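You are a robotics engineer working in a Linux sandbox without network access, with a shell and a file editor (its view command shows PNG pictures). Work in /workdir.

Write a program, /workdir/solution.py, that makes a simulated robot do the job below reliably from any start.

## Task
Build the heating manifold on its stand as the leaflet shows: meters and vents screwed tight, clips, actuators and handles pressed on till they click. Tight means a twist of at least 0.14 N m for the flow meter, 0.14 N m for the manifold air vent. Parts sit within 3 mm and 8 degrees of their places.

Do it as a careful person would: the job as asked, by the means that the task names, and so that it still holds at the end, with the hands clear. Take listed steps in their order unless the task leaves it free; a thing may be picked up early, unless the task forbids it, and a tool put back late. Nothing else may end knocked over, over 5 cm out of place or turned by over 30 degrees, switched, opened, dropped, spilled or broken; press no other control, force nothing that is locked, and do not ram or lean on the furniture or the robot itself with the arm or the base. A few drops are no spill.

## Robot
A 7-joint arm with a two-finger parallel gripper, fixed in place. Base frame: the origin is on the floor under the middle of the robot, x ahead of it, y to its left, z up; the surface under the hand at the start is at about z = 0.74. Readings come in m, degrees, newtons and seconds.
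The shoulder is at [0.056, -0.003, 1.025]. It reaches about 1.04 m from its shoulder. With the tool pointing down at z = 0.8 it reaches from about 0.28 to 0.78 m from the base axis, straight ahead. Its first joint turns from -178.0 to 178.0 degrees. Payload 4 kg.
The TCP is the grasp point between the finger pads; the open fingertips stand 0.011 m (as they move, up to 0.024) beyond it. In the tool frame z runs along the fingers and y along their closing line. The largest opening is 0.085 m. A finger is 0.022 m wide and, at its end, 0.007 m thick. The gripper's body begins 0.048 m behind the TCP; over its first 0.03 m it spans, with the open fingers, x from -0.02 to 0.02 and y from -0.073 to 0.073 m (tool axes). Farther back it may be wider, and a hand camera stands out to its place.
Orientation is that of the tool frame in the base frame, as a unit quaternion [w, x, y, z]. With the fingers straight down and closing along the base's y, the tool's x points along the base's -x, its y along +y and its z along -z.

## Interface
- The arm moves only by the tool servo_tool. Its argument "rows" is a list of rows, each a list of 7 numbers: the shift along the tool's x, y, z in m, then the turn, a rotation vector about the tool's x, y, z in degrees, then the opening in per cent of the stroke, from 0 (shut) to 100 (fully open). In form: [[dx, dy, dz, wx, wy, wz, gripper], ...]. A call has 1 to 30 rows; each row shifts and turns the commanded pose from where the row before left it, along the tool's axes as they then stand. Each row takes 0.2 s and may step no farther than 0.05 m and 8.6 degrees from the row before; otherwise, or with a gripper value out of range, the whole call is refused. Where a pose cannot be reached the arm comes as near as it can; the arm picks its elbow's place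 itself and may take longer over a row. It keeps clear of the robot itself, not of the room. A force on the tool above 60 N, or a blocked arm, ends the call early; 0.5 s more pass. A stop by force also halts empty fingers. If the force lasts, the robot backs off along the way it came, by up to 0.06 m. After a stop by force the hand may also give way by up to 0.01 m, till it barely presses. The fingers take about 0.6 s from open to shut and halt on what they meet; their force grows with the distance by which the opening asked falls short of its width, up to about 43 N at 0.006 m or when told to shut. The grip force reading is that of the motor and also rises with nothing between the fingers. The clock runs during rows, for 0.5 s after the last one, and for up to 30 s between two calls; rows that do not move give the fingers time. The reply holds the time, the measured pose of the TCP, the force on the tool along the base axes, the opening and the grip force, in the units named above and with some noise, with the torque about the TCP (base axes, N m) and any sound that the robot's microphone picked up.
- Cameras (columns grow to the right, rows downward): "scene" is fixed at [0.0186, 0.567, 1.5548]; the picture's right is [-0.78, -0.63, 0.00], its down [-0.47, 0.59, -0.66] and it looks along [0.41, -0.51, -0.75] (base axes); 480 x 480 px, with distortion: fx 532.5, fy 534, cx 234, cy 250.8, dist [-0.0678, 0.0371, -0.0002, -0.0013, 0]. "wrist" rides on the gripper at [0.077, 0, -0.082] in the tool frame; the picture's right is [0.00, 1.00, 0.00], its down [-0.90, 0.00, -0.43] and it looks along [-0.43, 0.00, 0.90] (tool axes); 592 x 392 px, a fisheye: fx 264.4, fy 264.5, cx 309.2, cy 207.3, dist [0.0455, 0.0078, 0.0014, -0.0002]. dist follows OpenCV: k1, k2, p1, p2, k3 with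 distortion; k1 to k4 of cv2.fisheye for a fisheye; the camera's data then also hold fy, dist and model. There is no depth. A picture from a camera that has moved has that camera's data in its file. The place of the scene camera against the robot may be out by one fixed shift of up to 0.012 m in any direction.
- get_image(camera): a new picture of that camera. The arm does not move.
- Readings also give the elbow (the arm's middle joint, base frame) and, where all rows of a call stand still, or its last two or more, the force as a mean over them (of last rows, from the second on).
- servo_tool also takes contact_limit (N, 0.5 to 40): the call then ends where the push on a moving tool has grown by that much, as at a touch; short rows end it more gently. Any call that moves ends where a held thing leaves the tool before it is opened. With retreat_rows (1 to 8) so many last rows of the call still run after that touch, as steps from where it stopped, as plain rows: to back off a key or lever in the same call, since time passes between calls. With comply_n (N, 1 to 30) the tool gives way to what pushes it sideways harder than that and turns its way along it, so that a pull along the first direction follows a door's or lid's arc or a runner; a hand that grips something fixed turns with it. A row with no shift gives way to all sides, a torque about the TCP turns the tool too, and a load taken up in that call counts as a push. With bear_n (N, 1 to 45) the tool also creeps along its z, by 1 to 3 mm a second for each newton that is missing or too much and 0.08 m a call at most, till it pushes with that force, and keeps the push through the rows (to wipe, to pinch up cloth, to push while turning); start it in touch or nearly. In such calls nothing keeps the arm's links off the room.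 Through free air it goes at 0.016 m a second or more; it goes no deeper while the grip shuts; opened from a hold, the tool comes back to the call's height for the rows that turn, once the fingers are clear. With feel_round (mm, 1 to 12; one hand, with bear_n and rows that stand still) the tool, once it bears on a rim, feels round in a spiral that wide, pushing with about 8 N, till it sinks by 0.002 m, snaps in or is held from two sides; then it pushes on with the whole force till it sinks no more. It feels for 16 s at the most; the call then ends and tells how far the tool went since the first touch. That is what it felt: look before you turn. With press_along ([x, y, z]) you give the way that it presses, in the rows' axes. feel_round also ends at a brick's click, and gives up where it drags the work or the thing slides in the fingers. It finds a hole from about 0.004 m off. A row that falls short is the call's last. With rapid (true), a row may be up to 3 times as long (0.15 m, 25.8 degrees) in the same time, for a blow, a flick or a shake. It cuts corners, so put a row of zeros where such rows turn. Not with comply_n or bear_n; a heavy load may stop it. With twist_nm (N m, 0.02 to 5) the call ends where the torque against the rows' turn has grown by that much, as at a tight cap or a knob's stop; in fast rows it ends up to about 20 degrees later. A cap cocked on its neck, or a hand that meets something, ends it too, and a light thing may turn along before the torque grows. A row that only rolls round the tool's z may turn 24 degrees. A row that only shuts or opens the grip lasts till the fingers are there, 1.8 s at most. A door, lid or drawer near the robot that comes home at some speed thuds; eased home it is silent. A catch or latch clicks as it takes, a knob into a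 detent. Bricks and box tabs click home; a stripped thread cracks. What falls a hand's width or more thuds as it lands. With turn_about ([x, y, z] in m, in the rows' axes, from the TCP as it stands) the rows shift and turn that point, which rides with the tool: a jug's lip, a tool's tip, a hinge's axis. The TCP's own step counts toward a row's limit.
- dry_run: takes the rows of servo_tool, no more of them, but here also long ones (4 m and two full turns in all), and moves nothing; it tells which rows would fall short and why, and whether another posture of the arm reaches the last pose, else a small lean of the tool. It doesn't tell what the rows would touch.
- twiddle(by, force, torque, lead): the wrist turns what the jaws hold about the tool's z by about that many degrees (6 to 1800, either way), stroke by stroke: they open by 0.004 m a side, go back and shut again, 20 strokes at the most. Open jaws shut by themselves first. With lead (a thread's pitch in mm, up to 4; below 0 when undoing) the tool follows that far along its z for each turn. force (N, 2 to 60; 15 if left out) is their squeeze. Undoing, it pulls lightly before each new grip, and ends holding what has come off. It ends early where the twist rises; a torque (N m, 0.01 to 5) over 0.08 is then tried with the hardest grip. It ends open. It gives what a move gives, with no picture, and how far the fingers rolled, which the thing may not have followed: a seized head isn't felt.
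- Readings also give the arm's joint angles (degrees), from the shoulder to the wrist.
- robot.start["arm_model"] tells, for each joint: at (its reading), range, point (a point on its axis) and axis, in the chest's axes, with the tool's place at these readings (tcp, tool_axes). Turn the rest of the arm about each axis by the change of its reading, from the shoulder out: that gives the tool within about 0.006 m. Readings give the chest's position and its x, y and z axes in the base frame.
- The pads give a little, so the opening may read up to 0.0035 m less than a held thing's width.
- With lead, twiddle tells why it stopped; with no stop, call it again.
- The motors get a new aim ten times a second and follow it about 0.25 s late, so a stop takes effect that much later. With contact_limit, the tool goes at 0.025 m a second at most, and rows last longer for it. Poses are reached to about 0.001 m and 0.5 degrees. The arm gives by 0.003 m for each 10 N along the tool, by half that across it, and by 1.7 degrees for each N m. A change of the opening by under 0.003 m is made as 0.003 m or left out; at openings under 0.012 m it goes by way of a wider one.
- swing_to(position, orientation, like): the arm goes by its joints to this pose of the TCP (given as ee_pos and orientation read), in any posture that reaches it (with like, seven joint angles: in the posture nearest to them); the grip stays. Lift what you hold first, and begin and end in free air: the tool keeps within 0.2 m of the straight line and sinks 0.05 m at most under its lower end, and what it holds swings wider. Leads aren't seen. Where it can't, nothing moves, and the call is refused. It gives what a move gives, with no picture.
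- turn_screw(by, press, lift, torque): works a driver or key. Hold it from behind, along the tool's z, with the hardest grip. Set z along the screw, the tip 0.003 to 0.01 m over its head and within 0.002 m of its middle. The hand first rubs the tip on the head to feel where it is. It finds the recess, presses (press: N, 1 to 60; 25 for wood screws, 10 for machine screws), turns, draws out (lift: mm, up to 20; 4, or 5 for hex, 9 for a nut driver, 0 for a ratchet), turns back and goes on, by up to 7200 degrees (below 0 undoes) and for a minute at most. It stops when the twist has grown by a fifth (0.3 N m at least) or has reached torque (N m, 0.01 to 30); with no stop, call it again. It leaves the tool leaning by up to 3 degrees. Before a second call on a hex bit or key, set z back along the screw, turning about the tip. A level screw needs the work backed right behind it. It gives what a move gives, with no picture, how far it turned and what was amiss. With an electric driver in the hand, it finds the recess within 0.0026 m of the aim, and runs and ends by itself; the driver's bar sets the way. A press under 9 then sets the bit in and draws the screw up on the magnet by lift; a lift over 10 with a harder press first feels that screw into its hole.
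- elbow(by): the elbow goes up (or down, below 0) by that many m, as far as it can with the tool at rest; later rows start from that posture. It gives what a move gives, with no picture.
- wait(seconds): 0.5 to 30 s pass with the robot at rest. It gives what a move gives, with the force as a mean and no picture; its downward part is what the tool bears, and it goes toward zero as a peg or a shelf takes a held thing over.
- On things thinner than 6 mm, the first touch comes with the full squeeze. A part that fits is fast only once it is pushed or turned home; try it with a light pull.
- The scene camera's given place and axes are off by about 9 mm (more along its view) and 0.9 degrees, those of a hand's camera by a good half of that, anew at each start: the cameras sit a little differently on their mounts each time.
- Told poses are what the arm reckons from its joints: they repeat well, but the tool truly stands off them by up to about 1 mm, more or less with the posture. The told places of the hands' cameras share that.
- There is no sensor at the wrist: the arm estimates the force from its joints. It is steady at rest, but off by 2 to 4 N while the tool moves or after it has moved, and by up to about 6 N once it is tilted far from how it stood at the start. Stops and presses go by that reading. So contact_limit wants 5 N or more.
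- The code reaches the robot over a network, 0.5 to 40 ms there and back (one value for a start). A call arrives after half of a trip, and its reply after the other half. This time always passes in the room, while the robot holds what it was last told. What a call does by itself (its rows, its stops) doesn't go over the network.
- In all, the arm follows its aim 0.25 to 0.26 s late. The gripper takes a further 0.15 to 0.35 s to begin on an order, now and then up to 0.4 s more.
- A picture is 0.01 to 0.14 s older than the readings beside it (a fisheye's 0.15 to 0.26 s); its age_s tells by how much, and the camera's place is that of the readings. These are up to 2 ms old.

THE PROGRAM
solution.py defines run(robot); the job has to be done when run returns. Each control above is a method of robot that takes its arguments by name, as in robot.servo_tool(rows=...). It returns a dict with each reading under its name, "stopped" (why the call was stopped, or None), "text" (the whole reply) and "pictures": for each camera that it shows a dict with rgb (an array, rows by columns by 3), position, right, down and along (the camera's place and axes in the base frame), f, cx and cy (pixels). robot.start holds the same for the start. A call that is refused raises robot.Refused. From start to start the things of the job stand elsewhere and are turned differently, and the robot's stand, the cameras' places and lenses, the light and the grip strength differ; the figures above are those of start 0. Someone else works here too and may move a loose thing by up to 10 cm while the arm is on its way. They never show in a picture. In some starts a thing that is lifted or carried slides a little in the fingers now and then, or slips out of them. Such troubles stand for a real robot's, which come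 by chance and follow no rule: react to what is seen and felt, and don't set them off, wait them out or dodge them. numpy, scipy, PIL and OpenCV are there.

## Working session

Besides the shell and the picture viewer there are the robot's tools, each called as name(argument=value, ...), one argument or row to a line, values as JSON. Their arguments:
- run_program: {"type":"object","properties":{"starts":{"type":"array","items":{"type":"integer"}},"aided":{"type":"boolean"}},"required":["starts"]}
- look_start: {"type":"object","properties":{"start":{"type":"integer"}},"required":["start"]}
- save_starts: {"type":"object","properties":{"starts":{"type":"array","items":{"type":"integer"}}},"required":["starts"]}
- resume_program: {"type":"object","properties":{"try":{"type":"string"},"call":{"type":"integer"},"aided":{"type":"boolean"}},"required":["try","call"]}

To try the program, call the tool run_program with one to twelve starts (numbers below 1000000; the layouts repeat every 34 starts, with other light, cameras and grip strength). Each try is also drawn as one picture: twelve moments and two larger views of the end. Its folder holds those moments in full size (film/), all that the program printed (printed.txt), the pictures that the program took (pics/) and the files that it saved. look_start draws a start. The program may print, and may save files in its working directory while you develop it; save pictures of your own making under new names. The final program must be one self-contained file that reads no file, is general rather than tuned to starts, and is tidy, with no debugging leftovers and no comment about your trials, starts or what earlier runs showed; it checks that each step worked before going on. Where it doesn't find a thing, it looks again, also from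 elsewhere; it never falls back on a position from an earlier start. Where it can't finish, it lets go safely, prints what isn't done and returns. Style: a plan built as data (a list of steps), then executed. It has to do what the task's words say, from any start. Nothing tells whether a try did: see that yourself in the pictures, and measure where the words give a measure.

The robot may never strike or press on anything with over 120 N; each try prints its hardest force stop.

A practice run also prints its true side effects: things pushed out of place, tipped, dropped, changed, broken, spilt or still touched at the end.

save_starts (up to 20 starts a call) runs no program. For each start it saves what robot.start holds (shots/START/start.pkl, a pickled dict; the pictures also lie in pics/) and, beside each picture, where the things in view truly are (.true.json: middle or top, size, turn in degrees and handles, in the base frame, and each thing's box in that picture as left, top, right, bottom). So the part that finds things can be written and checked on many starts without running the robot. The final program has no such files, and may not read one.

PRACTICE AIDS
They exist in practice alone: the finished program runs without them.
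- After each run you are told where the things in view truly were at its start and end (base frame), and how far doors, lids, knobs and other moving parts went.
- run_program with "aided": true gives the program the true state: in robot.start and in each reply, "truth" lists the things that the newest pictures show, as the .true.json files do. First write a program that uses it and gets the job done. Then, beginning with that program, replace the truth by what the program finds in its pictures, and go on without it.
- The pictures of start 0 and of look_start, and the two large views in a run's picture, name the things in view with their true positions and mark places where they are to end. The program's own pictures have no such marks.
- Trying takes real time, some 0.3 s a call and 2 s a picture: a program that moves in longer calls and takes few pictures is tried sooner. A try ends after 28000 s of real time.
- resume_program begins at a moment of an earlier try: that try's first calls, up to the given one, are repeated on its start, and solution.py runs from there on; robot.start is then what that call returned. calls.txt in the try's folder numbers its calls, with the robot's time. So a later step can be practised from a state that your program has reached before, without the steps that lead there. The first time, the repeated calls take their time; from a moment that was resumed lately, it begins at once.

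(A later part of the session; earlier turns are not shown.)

run_program(
  starts=[26,27,28,29,30,31,32,33],
  aided=true,
)

```text
start 26: the program ran to its end; ended at 89 s after 65 calls; force stops 0; side effects: none; picture: runs/036_start26/film.png
truly, at the start (base frame, m): flow bar middle [0.285, 0.092, 0.782], turned -90.0 degrees; return bar middle [0.285, -0.288, 0.782], turned -90.0 degrees; red lock ring middle [0.578, -0.033, 0.747], turned 116.0 degrees; red lock ring middle [0.372, 0.353, 0.747], turned 12.0 degrees; red lock ring middle [0.702, 0.145, 0.747], turned 4.0 degrees; saddle clip middle [0.502, 0.187, 0.748], turned -167.0 degrees; saddle clip middle [0.224, 0.134, 0.748], turned 41.0 degrees; saddle clip middle [0.515, -0.451, 0.748], turned 32.0 degrees; saddle clip middle [0.66, -0.537, 0.748], turned 76.0 degrees; flow meter middle [0.372, 0.097, 0.751], turned -68.0 degrees; valve actuator middle [0.515, -0.256, 0.76], turned -180.0 degrees; flow meter middle [0.482, 0.314, 0.751], turned -150.0 degrees; valve actuator middle [0.319, -0.526, 0.76], turned -163.0 degrees; flow meter middle [0.537, 0.035, 0.754], turned 43.0 degrees; valve actuator middle [0.392, -0.42, 0.76], turned -46.0 degrees; manifold air vent middle [0.504, 0.099, 0.754], turned 135.0 degrees
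truly, at the end (base frame, m): flow bar middle [0.285, 0.092, 0.782], turned -90.0 degrees; return bar middle [0.285, -0.288, 0.782], turned -90.0 degrees; red lock ring middle [0.578, -0.033, 0.747], turned 116.0 degrees; red lock ring middle [0.372, 0.353, 0.747], turned 12.0 degrees; red lock ring middle [0.702, 0.145, 0.747], turned 4.0 degrees; saddle clip middle [0.502, 0.187, 0.748], turned -167.0 degrees; saddle clip middle [0.224, 0.134, 0.748], turned 41.0 degrees; saddle clip middle [0.515, -0.451, 0.748], turned 32.0 degrees; saddle clip middle [0.66, -0.537, 0.748], turned 76.0 degrees; flow meter middle [0.372, 0.097, 0.751], turned -68.0 degrees; valve actuator middle [0.515, -0.256, 0.76], turned -180.0 degrees; flow meter middle [0.482, 0.314, 0.751], turned -150.0 degrees; valve actuator middle [0.319, -0.526, 0.76], turned -163.0 degrees; flow meter middle [0.537, 0.035, 0.754], turned 43.0 degrees; valve actuator middle [0.392, -0.42, 0.76], turned -46.0 degrees; manifold air vent middle [0.504, 0.099, 0.754], turned 135.0 degrees
[]

start 27: the program ran to its end; ended at 147 s after 74 calls; force stops 0; side effects: none; picture: runs/036_start27/film.png
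truly, at the start (base frame, m): flow bar middle [0.243, 0.372, 0.782], turned -45.0 degrees; return bar middle [0.512, 0.104, 0.782], turned -45.0 degrees; red lock ring middle [0.354, 0.393, 0.747], turned -40.0 degrees; red lock ring middle [0.21, 0.516, 0.747], turned 160.0 degrees; red lock ring middle [0.461, 0.617, 0.747], turned -16.0 degrees; saddle clip middle [0.077, 0.48, 0.748], turned -35.0 degrees; saddle clip middle [0.093, 0.642, 0.748], turned -56.0 degrees; saddle clip middle [0.724, 0.183, 0.748], turned 40.0 degrees; saddle clip middle [0.392, 0.231, 0.748], turned 134.0 degrees; flow meter middle [0.403, 0.644, 0.751], turned -84.0 degrees; valve actuator middle [0.632, 0.268, 0.76], turned -85.0 degrees; flow meter middle [0.358, 0.483, 0.751], turned 76.0 degrees; valve actuator middle [0.46, 0.276, 0.76], turned -49.0 degrees; flow meter middle [0.54, 0.549, 0.751], turned -150.0 degrees; valve actuator middle [0.773, 0.073, 0.76], turned 11.0 degrees; manifold air vent middle [0.324, 0.767, 0.754], turned -38.0 degrees
truly, at the end (base frame, m): flow bar middle [0.243, 0.372, 0.782], turned -45.0 degrees; return bar middle [0.512, 0.104, 0.782], turned -45.0 degrees; red lock ring middle [0.354, 0.393, 0.747], turned -40.0 degrees; red lock ring middle [0.21, 0.516, 0.747], turned 160.0 degrees; red lock ring middle [0.461, 0.617, 0.747], turned -16.0 degrees; saddle clip middle [0.077, 0.48, 0.748], turned -35.0 degrees; saddle clip middle [0.093, 0.642, 0.748], turned -56.0 degrees; saddle clip middle [0.724, 0.183, 0.748], turned 40.0 degrees; saddle clip middle [0.392, 0.231, 0.748], turned 134.0 degrees; flow meter middle [0.403, 0.644, 0.751], turned -84.0 degrees; valve actuator middle [0.632, 0.268, 0.76], turned -85.0 degrees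; flow meter middle [0.358, 0.483, 0.751], turned 76.0 degrees; valve actuator middle [0.46, 0.276, 0.76], turned -49.0 degrees; flow meter middle [0.54, 0.549, 0.751], turned -150.0 degrees; valve actuator middle [0.773, 0.073, 0.76], turned 11.0 degrees; manifold air vent middle [0.324, 0.767, 0.754], turned -38.0 degrees
[]

start 28: the program ran to its end; ended at 170 s after 80 calls; force stops 0; side effects: none; picture: runs/036_start28/film.png
truly, at the start (base frame, m): flow bar middle [0.137, 0.408, 0.782], turned -45.0 degrees; return bar middle [0.516, 0.181, 0.776], turned -138.0 degrees; red lock ring middle [0.254, 0.541, 0.747], turned 108.0 degrees; red lock ring middle [0.0, 0.64, 0.747], turned 17.0 degrees; red lock ring middle [0.41, 0.623, 0.747], turned -167.0 degrees; saddle clip middle [0.202, 0.508, 0.748], turned 35.0 degrees; saddle clip middle [0.063, 0.571, 0.748], turned 98.0 degrees; saddle clip middle [0.432, 0.55, 0.748], turned -34.0 degrees; saddle clip middle [0.306, 0.345, 0.748], turned -5.0 degrees; flow meter middle [0.011, 0.747, 0.751], turned -68.0 degrees; valve actuator middle [0.718, 0.154, 0.76], turned 84.0 degrees; flow meter middle [0.531, 0.447, 0.751], turned -134.0 degrees; valve actuator middle [0.32, 0.252, 0.76], turned 50.0 degrees; flow meter middle [0.272, 0.409, 0.754], turned 61.0 degrees; valve actuator middle [0.575, -0.034, 0.76], turned 130.0 degrees; manifold air vent middle [0.292, 0.493, 0.754], turned 23.0 degrees
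truly, at the end (base frame, m): flow bar middle [0.137, 0.408, 0.782], turned -45.0 degrees; return bar middle [0.516, 0.181, 0.776], turned -138.0 degrees; red lock ring middle [0.254, 0.541, 0.747], turned 108.0 degrees; red lock ring middle [0.0, 0.64, 0.747], turned 17.0 degrees; red lock ring middle [0.41, 0.623, 0.747], turned -167.0 degrees; saddle clip middle [0.202, 0.508, 0.748], turned 35.0 degrees; saddle clip middle [0.063, 0.571, 0.748], turned 98.0 degrees; saddle clip middle [0.432, 0.55, 0.748], turned -34.0 degrees; saddle clip middle [0.306, 0.345, 0.748], turned -5.0 degrees; flow meter middle [0.011, 0.747, 0.751], turned -68.0 degrees; valve actuator middle [0.718, 0.154, 0.76], turned 84.0 degrees; flow meter middle [0.531, 0.447, 0.751], turned -134.0 degrees; valve actuator middle [0.32, 0.252, 0.76], turned 50.0 degrees; flow meter middle [0.272, 0.409, 0.754], turned 61.0 degrees; valve actuator middle [0.575, -0.034, 0.76], turned 130.0 degrees; manifold air vent middle [0.292, 0.493, 0.754], turned 23.0 degrees
[]

start 29: the program ran to its end; ended at 122 s after 69 calls; force stops 0; side effects: none; picture: runs/036_start29/film.png
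truly, at the start (base frame, m): flow bar middle [0.137, 0.408, 0.782], turned -45.0 degrees; return bar middle [0.406, 0.139, 0.782], turned -45.0 degrees; red lock ring middle [0.24, 0.405, 0.747], turned 65.0 degrees; red lock ring middle [0.171, 0.594, 0.747], turned 19.0 degrees; red lock ring middle [0.305, 0.5, 0.747], turned -124.0 degrees; saddle clip middle [0.394, 0.582, 0.748], turned -127.0 degrees; saddle clip middle [0.455, 0.492, 0.758], turned 42.0 degrees; saddle clip middle [0.707, 0.278, 0.748], turned -172.0 degrees; saddle clip middle [0.67, 0.357, 0.748], turned -140.0 degrees; flow meter middle [0.187, 0.51, 0.751], turned 162.0 degrees; valve actuator middle [0.485, 0.272, 0.76], turned 26.0 degrees; flow meter middle [-0.07, 0.587, 0.751], turned 103.0 degrees; valve actuator middle [0.548, 0.199, 0.76], turned -9.0 degrees; flow meter middle [-0.013, 0.544, 0.751], turned 25.0 degrees; valve actuator middle [0.576, 0.286, 0.76], turned -34.0 degrees; manifold air vent middle [0.027, 0.674, 0.754], turned 9.0 degrees
truly, at the end (base frame, m): flow bar middle [0.137, 0.408, 0.782], turned -45.0 degrees; return bar middle [0.406, 0.139, 0.782], turned -45.0 degrees; red lock ring middle [0.24, 0.405, 0.747], turned 65.0 degrees; red lock ring middle [0.171, 0.594, 0.747], turned 19.0 degrees; red lock ring middle [0.305, 0.5, 0.747], turned -124.0 degrees; saddle clip middle [0.394, 0.582, 0.748], turned -127.0 degrees; saddle clip middle [0.455, 0.492, 0.758], turned 42.0 degrees; saddle clip middle [0.707, 0.278, 0.748], turned -172.0 degrees; saddle clip middle [0.67, 0.357, 0.748], turned -140.0 degrees; flow meter middle [0.187, 0.51, 0.751], turned 162.0 degrees; valve actuator middle [0.485, 0.272, 0.76], turned 26.0 degrees; flow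 meter middle [-0.07, 0.587, 0.751], turned 103.0 degrees; valve actuator middle [0.548, 0.199, 0.76], turned -9.0 degrees; flow meter middle [-0.013, 0.544, 0.751], turned 25.0 degrees; valve actuator middle [0.576, 0.286, 0.76], turned -34.0 degrees; manifold air vent middle [0.027, 0.674, 0.754], turned 9.0 degrees
[]

start 30: the program ran to its end; ended at 167 s after 70 calls; force stops 0; side effects: none; picture: runs/036_start30/film.png
truly, at the start (base frame, m): flow bar middle [0.372, -0.102, 0.782], turned -135.0 degrees; return bar middle [0.093, -0.564, 0.776], turned 138.0 degrees; red lock ring middle [0.6, -0.36, 0.747], turned -64.0 degrees; red lock ring middle [0.795, -0.132, 0.747], turned -7.0 degrees; red lock ring middle [0.746, -0.057, 0.747], turned 150.0 degrees; saddle clip middle [0.501, -0.261, 0.748], turned -129.0 degrees; saddle clip middle [0.74, -0.168, 0.748], turned 74.0 degrees; saddle clip middle [0.443, -0.477, 0.748], turned -29.0 degrees; saddle clip middle [0.261, -0.62, 0.748], turned 121.0 degrees; flow meter middle [0.546, -0.015, 0.751], turned 45.0 degrees; valve actuator middle [-0.011, -0.569, 0.76], turned 157.0 degrees; flow meter middle [0.475, -0.141, 0.751], turned -115.0 degrees; valve actuator middle [0.125, -0.782, 0.76], turned -135.0 degrees; flow meter middle [0.522, -0.442, 0.751], turned -1.0 degrees; valve actuator middle [0.017, -0.659, 0.76], turned 96.0 degrees; manifold air vent middle [0.387, -0.204, 0.754], turned -125.0 degrees
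truly, at the end (base frame, m): flow bar middle [0.372, -0.102, 0.782], turned -135.0 degrees; return bar middle [0.093, -0.564, 0.776], turned 138.0 degrees; red lock ring middle [0.6, -0.36, 0.747], turned -64.0 degrees; saddle clip middle [0.501, -0.261, 0.748], turned -129.0 degrees; saddle clip middle [0.443, -0.477, 0.748], turned -29.0 degrees; saddle clip middle [0.261, -0.62, 0.748], turned 121.0 degrees; flow meter middle [0.546, -0.015, 0.751], turned 45.0 degrees; valve actuator middle [-0.011, -0.569, 0.76], turned 157.0 degrees; valve actuator middle [0.125, -0.782, 0.76], turned -135.0 degrees; flow meter middle [0.522, -0.442, 0.751], turned -1.0 degrees; valve actuator middle [0.017, -0.659, 0.76], turned 96.0 degrees; manifold air vent middle [0.387, -0.204, 0.754], turned -125.0 degrees; red butterfly handle middle [0.343, -0.546, 0.748], turned -138.0 degrees; manifold air vent middle [0.708, -0.277, 0.754], turned 46.0 degrees; blue butterfly handle middle [0.234, -0.488, 0.748], turned -57.0 degrees
['return bar', 'holder', 'actuator', 'air vent', 'flow meter', 'blue handle', 'red handle', 'lock ring', 'saddle clip']

start 31: the program ran to its end; ended at 163 s after 85 calls; force stops 0; side effects: none; picture: runs/036_start31/film.png
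truly, at the start (base frame, m): flow bar middle [0.208, 0.408, 0.782], turned -45.0 degrees; return bar middle [0.476, 0.139, 0.782], turned -45.0 degrees; red lock ring middle [0.506, 0.751, 0.747], turned 42.0 degrees; red lock ring middle [0.397, 0.751, 0.747], turned -27.0 degrees; red lock ring middle [0.434, 0.713, 0.747], turned 49.0 degrees; saddle clip middle [0.395, 0.323, 0.748], turned 164.0 degrees; saddle clip middle [0.523, 0.54, 0.748], turned -163.0 degrees; saddle clip middle [0.692, 0.179, 0.748], turned 150.0 degrees; saddle clip middle [0.624, 0.234, 0.748], turned 179.0 degrees; flow meter middle [0.302, 0.643, 0.751], turned -141.0 degrees; valve actuator middle [0.58, 0.47, 0.76], turned 165.0 degrees; flow meter middle [0.139, 0.692, 0.751], turned 42.0 degrees; valve actuator middle [0.711, -0.035, 0.76], turned 0.0 degrees; flow meter middle [0.267, 0.484, 0.751], turned 8.0 degrees; valve actuator middle [0.651, 0.345, 0.76], turned -9.0 degrees; manifold air vent middle [0.157, 0.539, 0.754], turned -92.0 degrees
truly, at the end (base frame, m): flow bar middle [0.208, 0.408, 0.782], turned -45.0 degrees; return bar middle [0.476, 0.139, 0.782], turned -45.0 degrees; red lock ring middle [0.506, 0.751, 0.747], turned 42.0 degrees; red lock ring middle [0.434, 0.713, 0.747], turned 49.0 degrees; saddle clip middle [0.395, 0.323, 0.748], turned 164.0 degrees; saddle clip middle [0.523, 0.54, 0.748], turned -163.0 degrees; saddle clip middle [0.692, 0.179, 0.748], turned 150.0 degrees; saddle clip middle [0.624, 0.234, 0.748], turned 179.0 degrees; flow meter middle [0.302, 0.643, 0.751], turned -141.0 degrees; valve actuator middle [0.58, 0.47, 0.76], turned 165.0 degrees; flow meter middle [0.139, 0.692, 0.751], turned 42.0 degrees; valve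 actuator middle [0.711, -0.035, 0.76], turned 0.0 degrees; flow meter middle [0.267, 0.484, 0.751], turned 8.0 degrees; valve actuator middle [0.651, 0.345, 0.76], turned -9.0 degrees; manifold air vent middle [0.157, 0.539, 0.754], turned -92.0 degrees; red butterfly handle middle [0.721, 0.057, 0.748], turned -48.0 degrees
[]

start 32: the program ran to its end; ended at 96 s after 65 calls; force stops 0; side effects: none; picture: runs/036_start32/film.png
truly, at the start (base frame, m): flow bar middle [0.335, 0.142, 0.782], turned -90.0 degrees; return bar middle [0.335, -0.238, 0.782], turned -90.0 degrees; red lock ring middle [0.393, -0.073, 0.747], turned 112.0 degrees; red lock ring middle [0.509, 0.409, 0.747], turned 43.0 degrees; red lock ring middle [0.543, 0.354, 0.747], turned 178.0 degrees; saddle clip middle [0.662, -0.071, 0.748], turned -9.0 degrees; saddle clip middle [0.415, 0.125, 0.748], turned 122.0 degrees; saddle clip middle [0.507, -0.231, 0.748], turned -114.0 degrees; saddle clip middle [0.615, -0.17, 0.748], turned -36.0 degrees; flow meter middle [0.475, 0.167, 0.751], turned 1.0 degrees; valve actuator middle [0.429, -0.415, 0.76], turned 145.0 degrees; flow meter middle [0.638, 0.358, 0.751], turned 121.0 degrees; valve actuator middle [0.544, -0.373, 0.76], turned 102.0 degrees; flow meter middle [0.257, 0.131, 0.749], turned -56.0 degrees; valve actuator middle [0.3, -0.473, 0.76], turned 175.0 degrees; manifold air vent middle [0.415, 0.332, 0.755], turned 153.0 degrees
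truly, at the end (base frame, m): flow bar middle [0.335, 0.142, 0.782], turned -90.0 degrees; return bar middle [0.335, -0.238, 0.782], turned -90.0 degrees; red lock ring middle [0.393, -0.073, 0.747], turned 112.0 degrees; red lock ring middle [0.509, 0.409, 0.747], turned 43.0 degrees; red lock ring middle [0.543, 0.354, 0.747], turned 178.0 degrees; saddle clip middle [0.662, -0.071, 0.748], turned -9.0 degrees; saddle clip middle [0.415, 0.125, 0.748], turned 122.0 degrees; saddle clip middle [0.507, -0.231, 0.748], turned -114.0 degrees; saddle clip middle [0.615, -0.17, 0.748], turned -36.0 degrees; flow meter middle [0.475, 0.167, 0.751], turned 1.0 degrees; valve actuator middle [0.429, -0.415, 0.76], turned 145.0 degrees; flow meter middle [0.638, 0.358, 0.751], turned 121.0 degrees; flow meter middle [0.257, 0.131, 0.749], turned -56.0 degrees; valve actuator middle [0.3, -0.473, 0.76], turned 175.0 degrees; manifold air vent middle [0.415, 0.332, 0.755], turned 153.0 degrees; manifold air vent middle [0.768, 0.235, 0.754], turned 175.0 degrees
[]

start 33: the program ran to its end; ended at 95 s after 67 calls; force stops 0; side effects: none; picture: runs/036_start33/film.png
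truly, at the start (base frame, m): flow bar middle [0.208, 0.337, 0.782], turned -45.0 degrees; return bar middle [0.476, 0.068, 0.782], turned -45.0 degrees; red lock ring middle [0.376, 0.689, 0.747], turned -136.0 degrees; red lock ring middle [0.192, 0.437, 0.747], turned 142.0 degrees; red lock ring middle [0.038, 0.559, 0.747], turned -86.0 degrees; saddle clip middle [0.173, 0.669, 0.748], turned 26.0 degrees; saddle clip middle [0.533, 0.474, 0.748], turned -55.0 degrees; saddle clip middle [0.88, 0.111, 0.748], turned -133.0 degrees; saddle clip middle [0.777, 0.172, 0.748], turned 123.0 degrees; flow meter middle [0.416, 0.573, 0.751], turned 28.0 degrees; valve actuator middle [0.733, 0.081, 0.76], turned 72.0 degrees; flow meter middle [0.254, 0.467, 0.751], turned -12.0 degrees; valve actuator middle [0.556, 0.127, 0.76], turned -77.0 degrees; flow meter middle [0.6, 0.364, 0.751], turned -172.0 degrees; valve actuator middle [0.625, 0.202, 0.76], turned 165.0 degrees; manifold air vent middle [0.268, 0.704, 0.754], turned 159.0 degrees
truly, at the end (base frame, m): flow bar middle [0.208, 0.337, 0.782], turned -45.0 degrees; return bar middle [0.476, 0.068, 0.782], turned -45.0 degrees; red lock ring middle [0.376, 0.689, 0.747], turned -136.0 degrees; red lock ring middle [0.192, 0.437, 0.747], turned 142.0 degrees; red lock ring middle [0.038, 0.559, 0.747], turned -86.0 degrees; saddle clip middle [0.173, 0.669, 0.748], turned 26.0 degrees; saddle clip middle [0.533, 0.474, 0.748], turned -55.0 degrees; saddle clip middle [0.88, 0.111, 0.748], turned -133.0 degrees; saddle clip middle [0.777, 0.172, 0.748], turned 123.0 degrees; flow meter middle [0.416, 0.573, 0.751], turned 28.0 degrees; valve actuator middle [0.733, 0.081, 0.76], turned 72.0 degrees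; flow meter middle [0.254, 0.467, 0.751], turned -12.0 degrees; valve actuator middle [0.556, 0.127, 0.76], turned -77.0 degrees; flow meter middle [0.6, 0.364, 0.751], turned -172.0 degrees; valve actuator middle [0.625, 0.202, 0.76], turned 165.0 degrees; manifold air vent middle [0.268, 0.704, 0.754], turned 159.0 degrees
[]
```

```bash
cd /workdir; grep -v -e " swing " -e " servo " -e " wait " -e PIC runs/036_start30/log.txt | cut -c1-170 | head -30; grep -e "FIND flow meter" runs/035_start23/log.txt | cut -c1-170; for r in runs/03[456]_start*; do echo -n "$(basename $r) "; grep -h -e STAND -e CALIB -e LEAF $r/log.txt | sed 's/ wall.*//' | tr '\n' ' ' | cut -c1-150; echo; done
```

```text
STAND [0.46, 0.34]
CALIB 0.05 [-1.6  3.2 -4.7] [813.3 518.8 740. ] -136.12 wall 51 cpu 4
LEAF [(0.0, array([426.,  28.])), (0.0, array([286., 248.])), (0.0, array([ 88., 190.])), (0.0, array([443.,  40.])), (0.0, array([434.,  46.])), (0.0, array([ 319., -195
  FIND return bar 1 []
  FIND flow bar 1 [(0.76, 374, -98, 781)]
  FIND holder 1 [(0.11, 574, -85, 748), (0.07, 900, 417, 748)]
  FIND cradle 2 [(0.5, 903, 437, 759), (0.49, 987, 676, 759), (0.07, 1135, 635, 759)]
  FIND holder 1 [(0.63, 596, -64, 748), (0.04, 1216, 620, 748)]
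  FIND actuator 3 [(0.25, 1391, 656, 760), (0.21, 1255, 535, 760), (0.09, 631, 269, 765), (0.08, 1328, 610, 760)]
  FIND air vent 2 [(0.15, 1308, 636, 754), (0.1, 1249, 617, 756), (0.08, 1289, 554, 754)]
  FIND flow meter 3 [(0.55, 544, -11, 751), (0.3, 1304, 631, 754), (0.27, 1307, 554, 751), (0.23, 1337, 656, 754)]
  FIND blue handle 1 [(0.0, 303, 312, 751), (0.0, 322, 310, 750)]
  FIND red handle 1 [(0.0, 852, 102, 755), (0.0, 1360, 608, 752)]
  FIND lock ring 3 [(0.0, 867, 107, 752), (0.0, 1365, 611, 750), (0.0, 811, 377, 755), (0.0, 741, 239, 752)]
  FIND saddle clip 4 [(0.11, 1291, 548, 756), (0.01, 833, 123, 748), (0.01, 407, 66, 763), (0.01, 874, 46, 758), (0.0, 388, 49, 758)]
  FIND return bar 1 []
  FIND holder 1 [(0.11, 1242, 609, 748), (0.03, 1060, 763, 748)]
  FIND actuator 3 [(0.25, 1391, 656, 760), (0.21, 1255, 535, 760), (0.1, 638, 261, 765), (0.08, 1328, 610, 760)]
  FIND air vent 2 [(0.15, 1308, 636, 754), (0.1, 1249, 617, 756), (0.08, 1289, 554, 754)]
  FIND flow meter 3 [(0.58, 545, -12, 751), (0.3, 1304, 631, 754), (0.27, 1307, 554, 751), (0.23, 1337, 656, 754)]
  FIND blue handle 1 [(0.0, 304, 311, 751), (0.0, 231, 245, 748)]
  FIND red handle 1 [(0.0, 1360, 608, 752), (0.0, 903, 147, 749)]
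  FIND lock ring 3 [(0.0, 1365, 611, 750), (0.0, 859, 102, 752), (0.0, 811, 377, 755), (0.0, 818, 216, 749)]
  FIND saddle clip 4 [(0.11, 1291, 548, 756), (0.01, 474, 148, 755), (0.01, 492, 162, 765), (0.0, 388, 48, 758), (0.0, 878, 46, 755)]
  FIND return bar 1 []
  FIND holder 1 [(0.11, 1242, 609, 748), (0.03, 1060, 763, 748)]
  FIND actuator 3 [(0.25, 1391, 656, 760), (0.21, 1255, 535, 760), (0.08, 1328, 610, 760), (0.05, 640, 287, 765)]
  FIND air vent 2 [(0.15, 1308, 636, 754), (0.1, 1249, 617, 756), (0.08, 1289, 554, 754)]
  FIND flow meter 3 [(0.43, 545, -13, 751), (0.3, 1304, 631, 754), (0.27, 1307, 554, 751), (0.23, 1337, 656, 754)]
  FIND blue handle 1 [(0.0, 304, 311, 751), (0.0, 231, 245, 748)]
  FIND flow meter 3 [(0.96, 505, 165, 751), (0.67, 340, 422, 751), (0.13, 461, 345, 782), (0.0, 452, 85, 832)]
  FIND flow meter 2 [(0.94, 340, 423, 751), (0.03, 461, 344, 786), (0.0, 452, 85, 832)]
034_start10 STAND [1.5, 0.11] CALIB 0.57 [-5.2 -0.  -0. ] [574.7 100.  740. ] -89.95 LEAF [(1.71, array([ -0., 220.]))] 

034_start11 STAND [0.81, 0.28] CALIB 0.46 [  4.1  -2.7 -11.7] [ 525.  -149.9  740. ] -90.04 LEAF [(1.11, array([  0., 219.]))] 

034_start12 STAND [1.02] CALIB 0.55 [-0.7  1.  -0.9] [371.  442.2 740. ] -45.17 LEAF [(0.99, array([-59., 196.]))] 

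034_start13 STAND [0.8, 0.11] CALIB 0.57 [-0.2  7.1 11.2] [474.5  50.  740. ] -90.03 LEAF [(0.81, array([101., 210.]))] 

034_start14 STAND [0.94] CALIB 0.57 [-6.4  6.5  9.9] [525.   -0.  739.9] -90.07 LEAF [(1.58, array([ -1., 219.]))] 

034_start15 STAND [1.09, 0.24] CALIB 0.59 [-2.6 -0.4  7. ] [475.4 299.6 739.9] -89.79 LEAF [(1.61, array([  0., 220.]))] 

034_start16 STAND [0.91, 0.13] CALIB 0.56 [-2.6 -1.8 -6.7] [525.4  99.6 740. ] -90.11 LEAF [(1.28, array([  1., 220.]))] 

034_start3 STAND [1.2] CALIB 0.57 [-2.8  2.8  5.6] [524.3 -49.2 740. ] -89.83 LEAF [(1.64, array([  0., 219.]))] 

034_start8 STAND [1.19] CALIB 0.58 [-1.9 -1.1  2.6] [625.  100.  739.9] -90.0 LEAF [(0.31, array([-45., 209.]))] 

035_start17 STAND [0.84] CALIB 0.57 [ 2.6  2.2 -9.4] [575.1 -99.7 739.9] -90.0 LEAF [(1.41, array([-14., 205.]))] 

035_start18 STAND [1.13] CALIB 0.61 [-1.7  2.9  3.2] [5.251e+02 3.000e-01 7.399e+02] -90.01 LEAF [(1.33, array([ 30., 214.]))] 

035_start19 STAND [1.31] CALIB 0.51 [-6.8  1.1  2.3] [5.247e+02 2.000e-01 7.399e+02] -90.02 LEAF [(1.2, array([-23., 214.]))] 

035_start20 STAND [1.24] CALIB 0.59 [12.7 -4.4 -2. ] [442.5 370.9 740. ] -44.87 LEAF [(0.76, array([  3., 219.]))] 

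035_start21 STAND [0.91] CALIB 0.64 [ 1.   0.2 -3.4] [477.2 405.8 740. ] -45.23 LEAF [(1.05, array([ -1., 220.]))] 

035_start22 STAND [1.26, 0.0] CALIB 0.56 [ 4.1  2.9 -4.4] [5.246e+02 2.000e-01 7.399e+02] -90.05 LEAF [(1.37, array([  5., 202.]))] 

035_start23 STAND [1.13] CALIB 0.59 [ 7.2  3.5 -4.9] [524.6   0.9 740. ] -89.85 LEAF [(1.76, array([ -1., 214.]))] 

035_start24 STAND [0.88] CALIB 0.6 [  3.2   2.7 -12. ] [477.3 336.  739.9] -44.92 LEAF [(1.3, array([ -0., 220.]))] 

035_start25 STAND [0.89, 0.0] CALIB 0.53 [-4.3 -1.8 11.9] [ 5.248e+02 -4.000e-01  7.399e+02] -90.09 LEAF [(1.61, array([  0., 219.]))] 

036_start26 STAND [0.83] CALIB 0.6 [-7.3 -2.4  7.2] [475.2 -99.8 739.8] -89.98 LEAF [(0.91, array([  9., 192.]))] 

036_start27 STAND [1.14] CALIB 0.53 [ 0.2 -3.9 -4.5] [512.1 371.3 740. ] -44.71 LEAF [(1.03, array([ 34., 202.]))] 

036_start28 STAND [1.08] CALIB 0.58 [-5.6  1.   7.1] [406.6 406.3 739.9] -45.01 LEAF [(0.83, array([ 33., 199.]))] 

036_start29 STAND [0.85] CALIB 0.63 [ 4.5 -2.  -5.6] [406.7 407.  739.9] -44.76 LEAF [(1.75, array([-44., 164.]))] 

036_start30 STAND [0.46, 0.34] CALIB 0.05 [-1.6  3.2 -4.7] [813.3 518.8 740. ] -136.12 LEAF [(0.0, array([426.,  28.])), (0.0, array([286., 248.])), (0.0, array([

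036_start31 STAND [0.85] CALIB 0.58 [-0.6  2.  -7.4] [477.2 407.1 739.8] -45.04 LEAF [(1.56, array([ 75., 189.]))] 

036_start32 STAND [0.85] CALIB 0.54 [  4.9  -2.2 -11.4] [524.5 -50.4 740. ] -90.06 LEAF [(1.49, array([ 24., 194.]))] 

036_start33 STAND [1.25] CALIB 0.49 [0.2 3.4 0.7] [477.4 335.  739.9] -45.12 LEAF [(1.28, array([ 30., 193.]))] 
```

```bash
cd /workdir && wc -l src/*.py && ls dev runs | head -150
```

```text
[29 Dec 16:55] Run 031 (12 starts, 2 h): programs run IN MY SANDBOX -> 7 died of OOM (4 GB). Must cut memory (<250MB each). Results: 21 ok; 2 (return bar reversed), 6 (far clip), 7 (red handle lost), 9 (clips unpickable) failed.
[29 Dec] fixed: memory 300MB, bar flip (BAR_ENDS), duplicates, no hub grip (wedges on finger), push replaces drag. Batch 032 = 0,1,2,4,5,6,7,8,9; dev/mon.sh = memory monitor; dev/slips.py, dev/tr.py (truth per pic), dev/sv.py+t3 (offline survey test), dev/ex.py
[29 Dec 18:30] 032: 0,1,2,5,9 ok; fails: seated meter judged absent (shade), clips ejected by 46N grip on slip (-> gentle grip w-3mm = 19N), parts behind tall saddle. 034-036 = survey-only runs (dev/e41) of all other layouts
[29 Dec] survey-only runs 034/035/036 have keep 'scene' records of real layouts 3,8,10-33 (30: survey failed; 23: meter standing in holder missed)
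   212 src/a_geom.py
   149 src/b_parts.py
   196 src/c_vision.py
   339 src/d_arm.py
   187 src/e_plan.py
   295 src/f_find.py
   242 src/g_scene.py
   267 src/h_hand.py
   207 src/i_job.py
  2094 total
dev:
arm0.py
ba.py
base.py
d1.py
d2.py
d3.py
data.py
dims.py
e1.py
e2.py
e3.py
e4.py
e40.py
e41.py
e5.py
e6.py
e7.py
ed.py
ex.py
hv.py
ih.py
ih2.py
ih3.py
ih4.py
kin.py
lg.sh
lib.py
lq.sh
mem.py
mk.sh
mon.sh
motion.py
off.py
p1.py
p2.py
p3.py
proxy.py
s1.py
s2.py
s3.py
s4.py
seat.py
sh.py
slip2.py
slips.py
sv.py
t1.py
t10.py
t2.py
t3.py
t4.py
t5.py
t6.py
t7.py
t8.py
t9.py
tools.py
top.py
tr.py
x0.py
x1.py
x2.py

runs:
002_start1
004_start0
005_start3
006_start3
007_start7
008_start3
009_start3
010_start3
011_start3
012_start3
013_start3
014_start3
015_start3
016_start3
017_start3
018_start3
019_start0
020_start0
021_start15
021_start21
021_start23
021_start26
021_start29
021_start32
021_start5
021_start6
021_start9
022_start29
023_start5
024_start3
025_start3
026_start3
027_start3
028_start3
029_start3
030_start21
030_start23
030_start5
031_start0
031_start1
031_start10
031_start11
031_start2
031_start21
031_start4
031_start5
031_start6
031_start7
031_start8
031_start9
032_start0
032_start1
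032_start2
032_start4
032_start5
032_start6
032_start7
032_start8
032_start9
033_start5
034_start10
034_start11
034_start12
034_start13
034_start14
034_start15
034_start16
034_start3
034_start8
035_start17
035_start18
035_start19
035_start20
035_start21
035_start22
035_start23
035_start24
035_start25
036_start26
036_start27
036_start28
036_start29
036_start30
036_start31
036_start32
```

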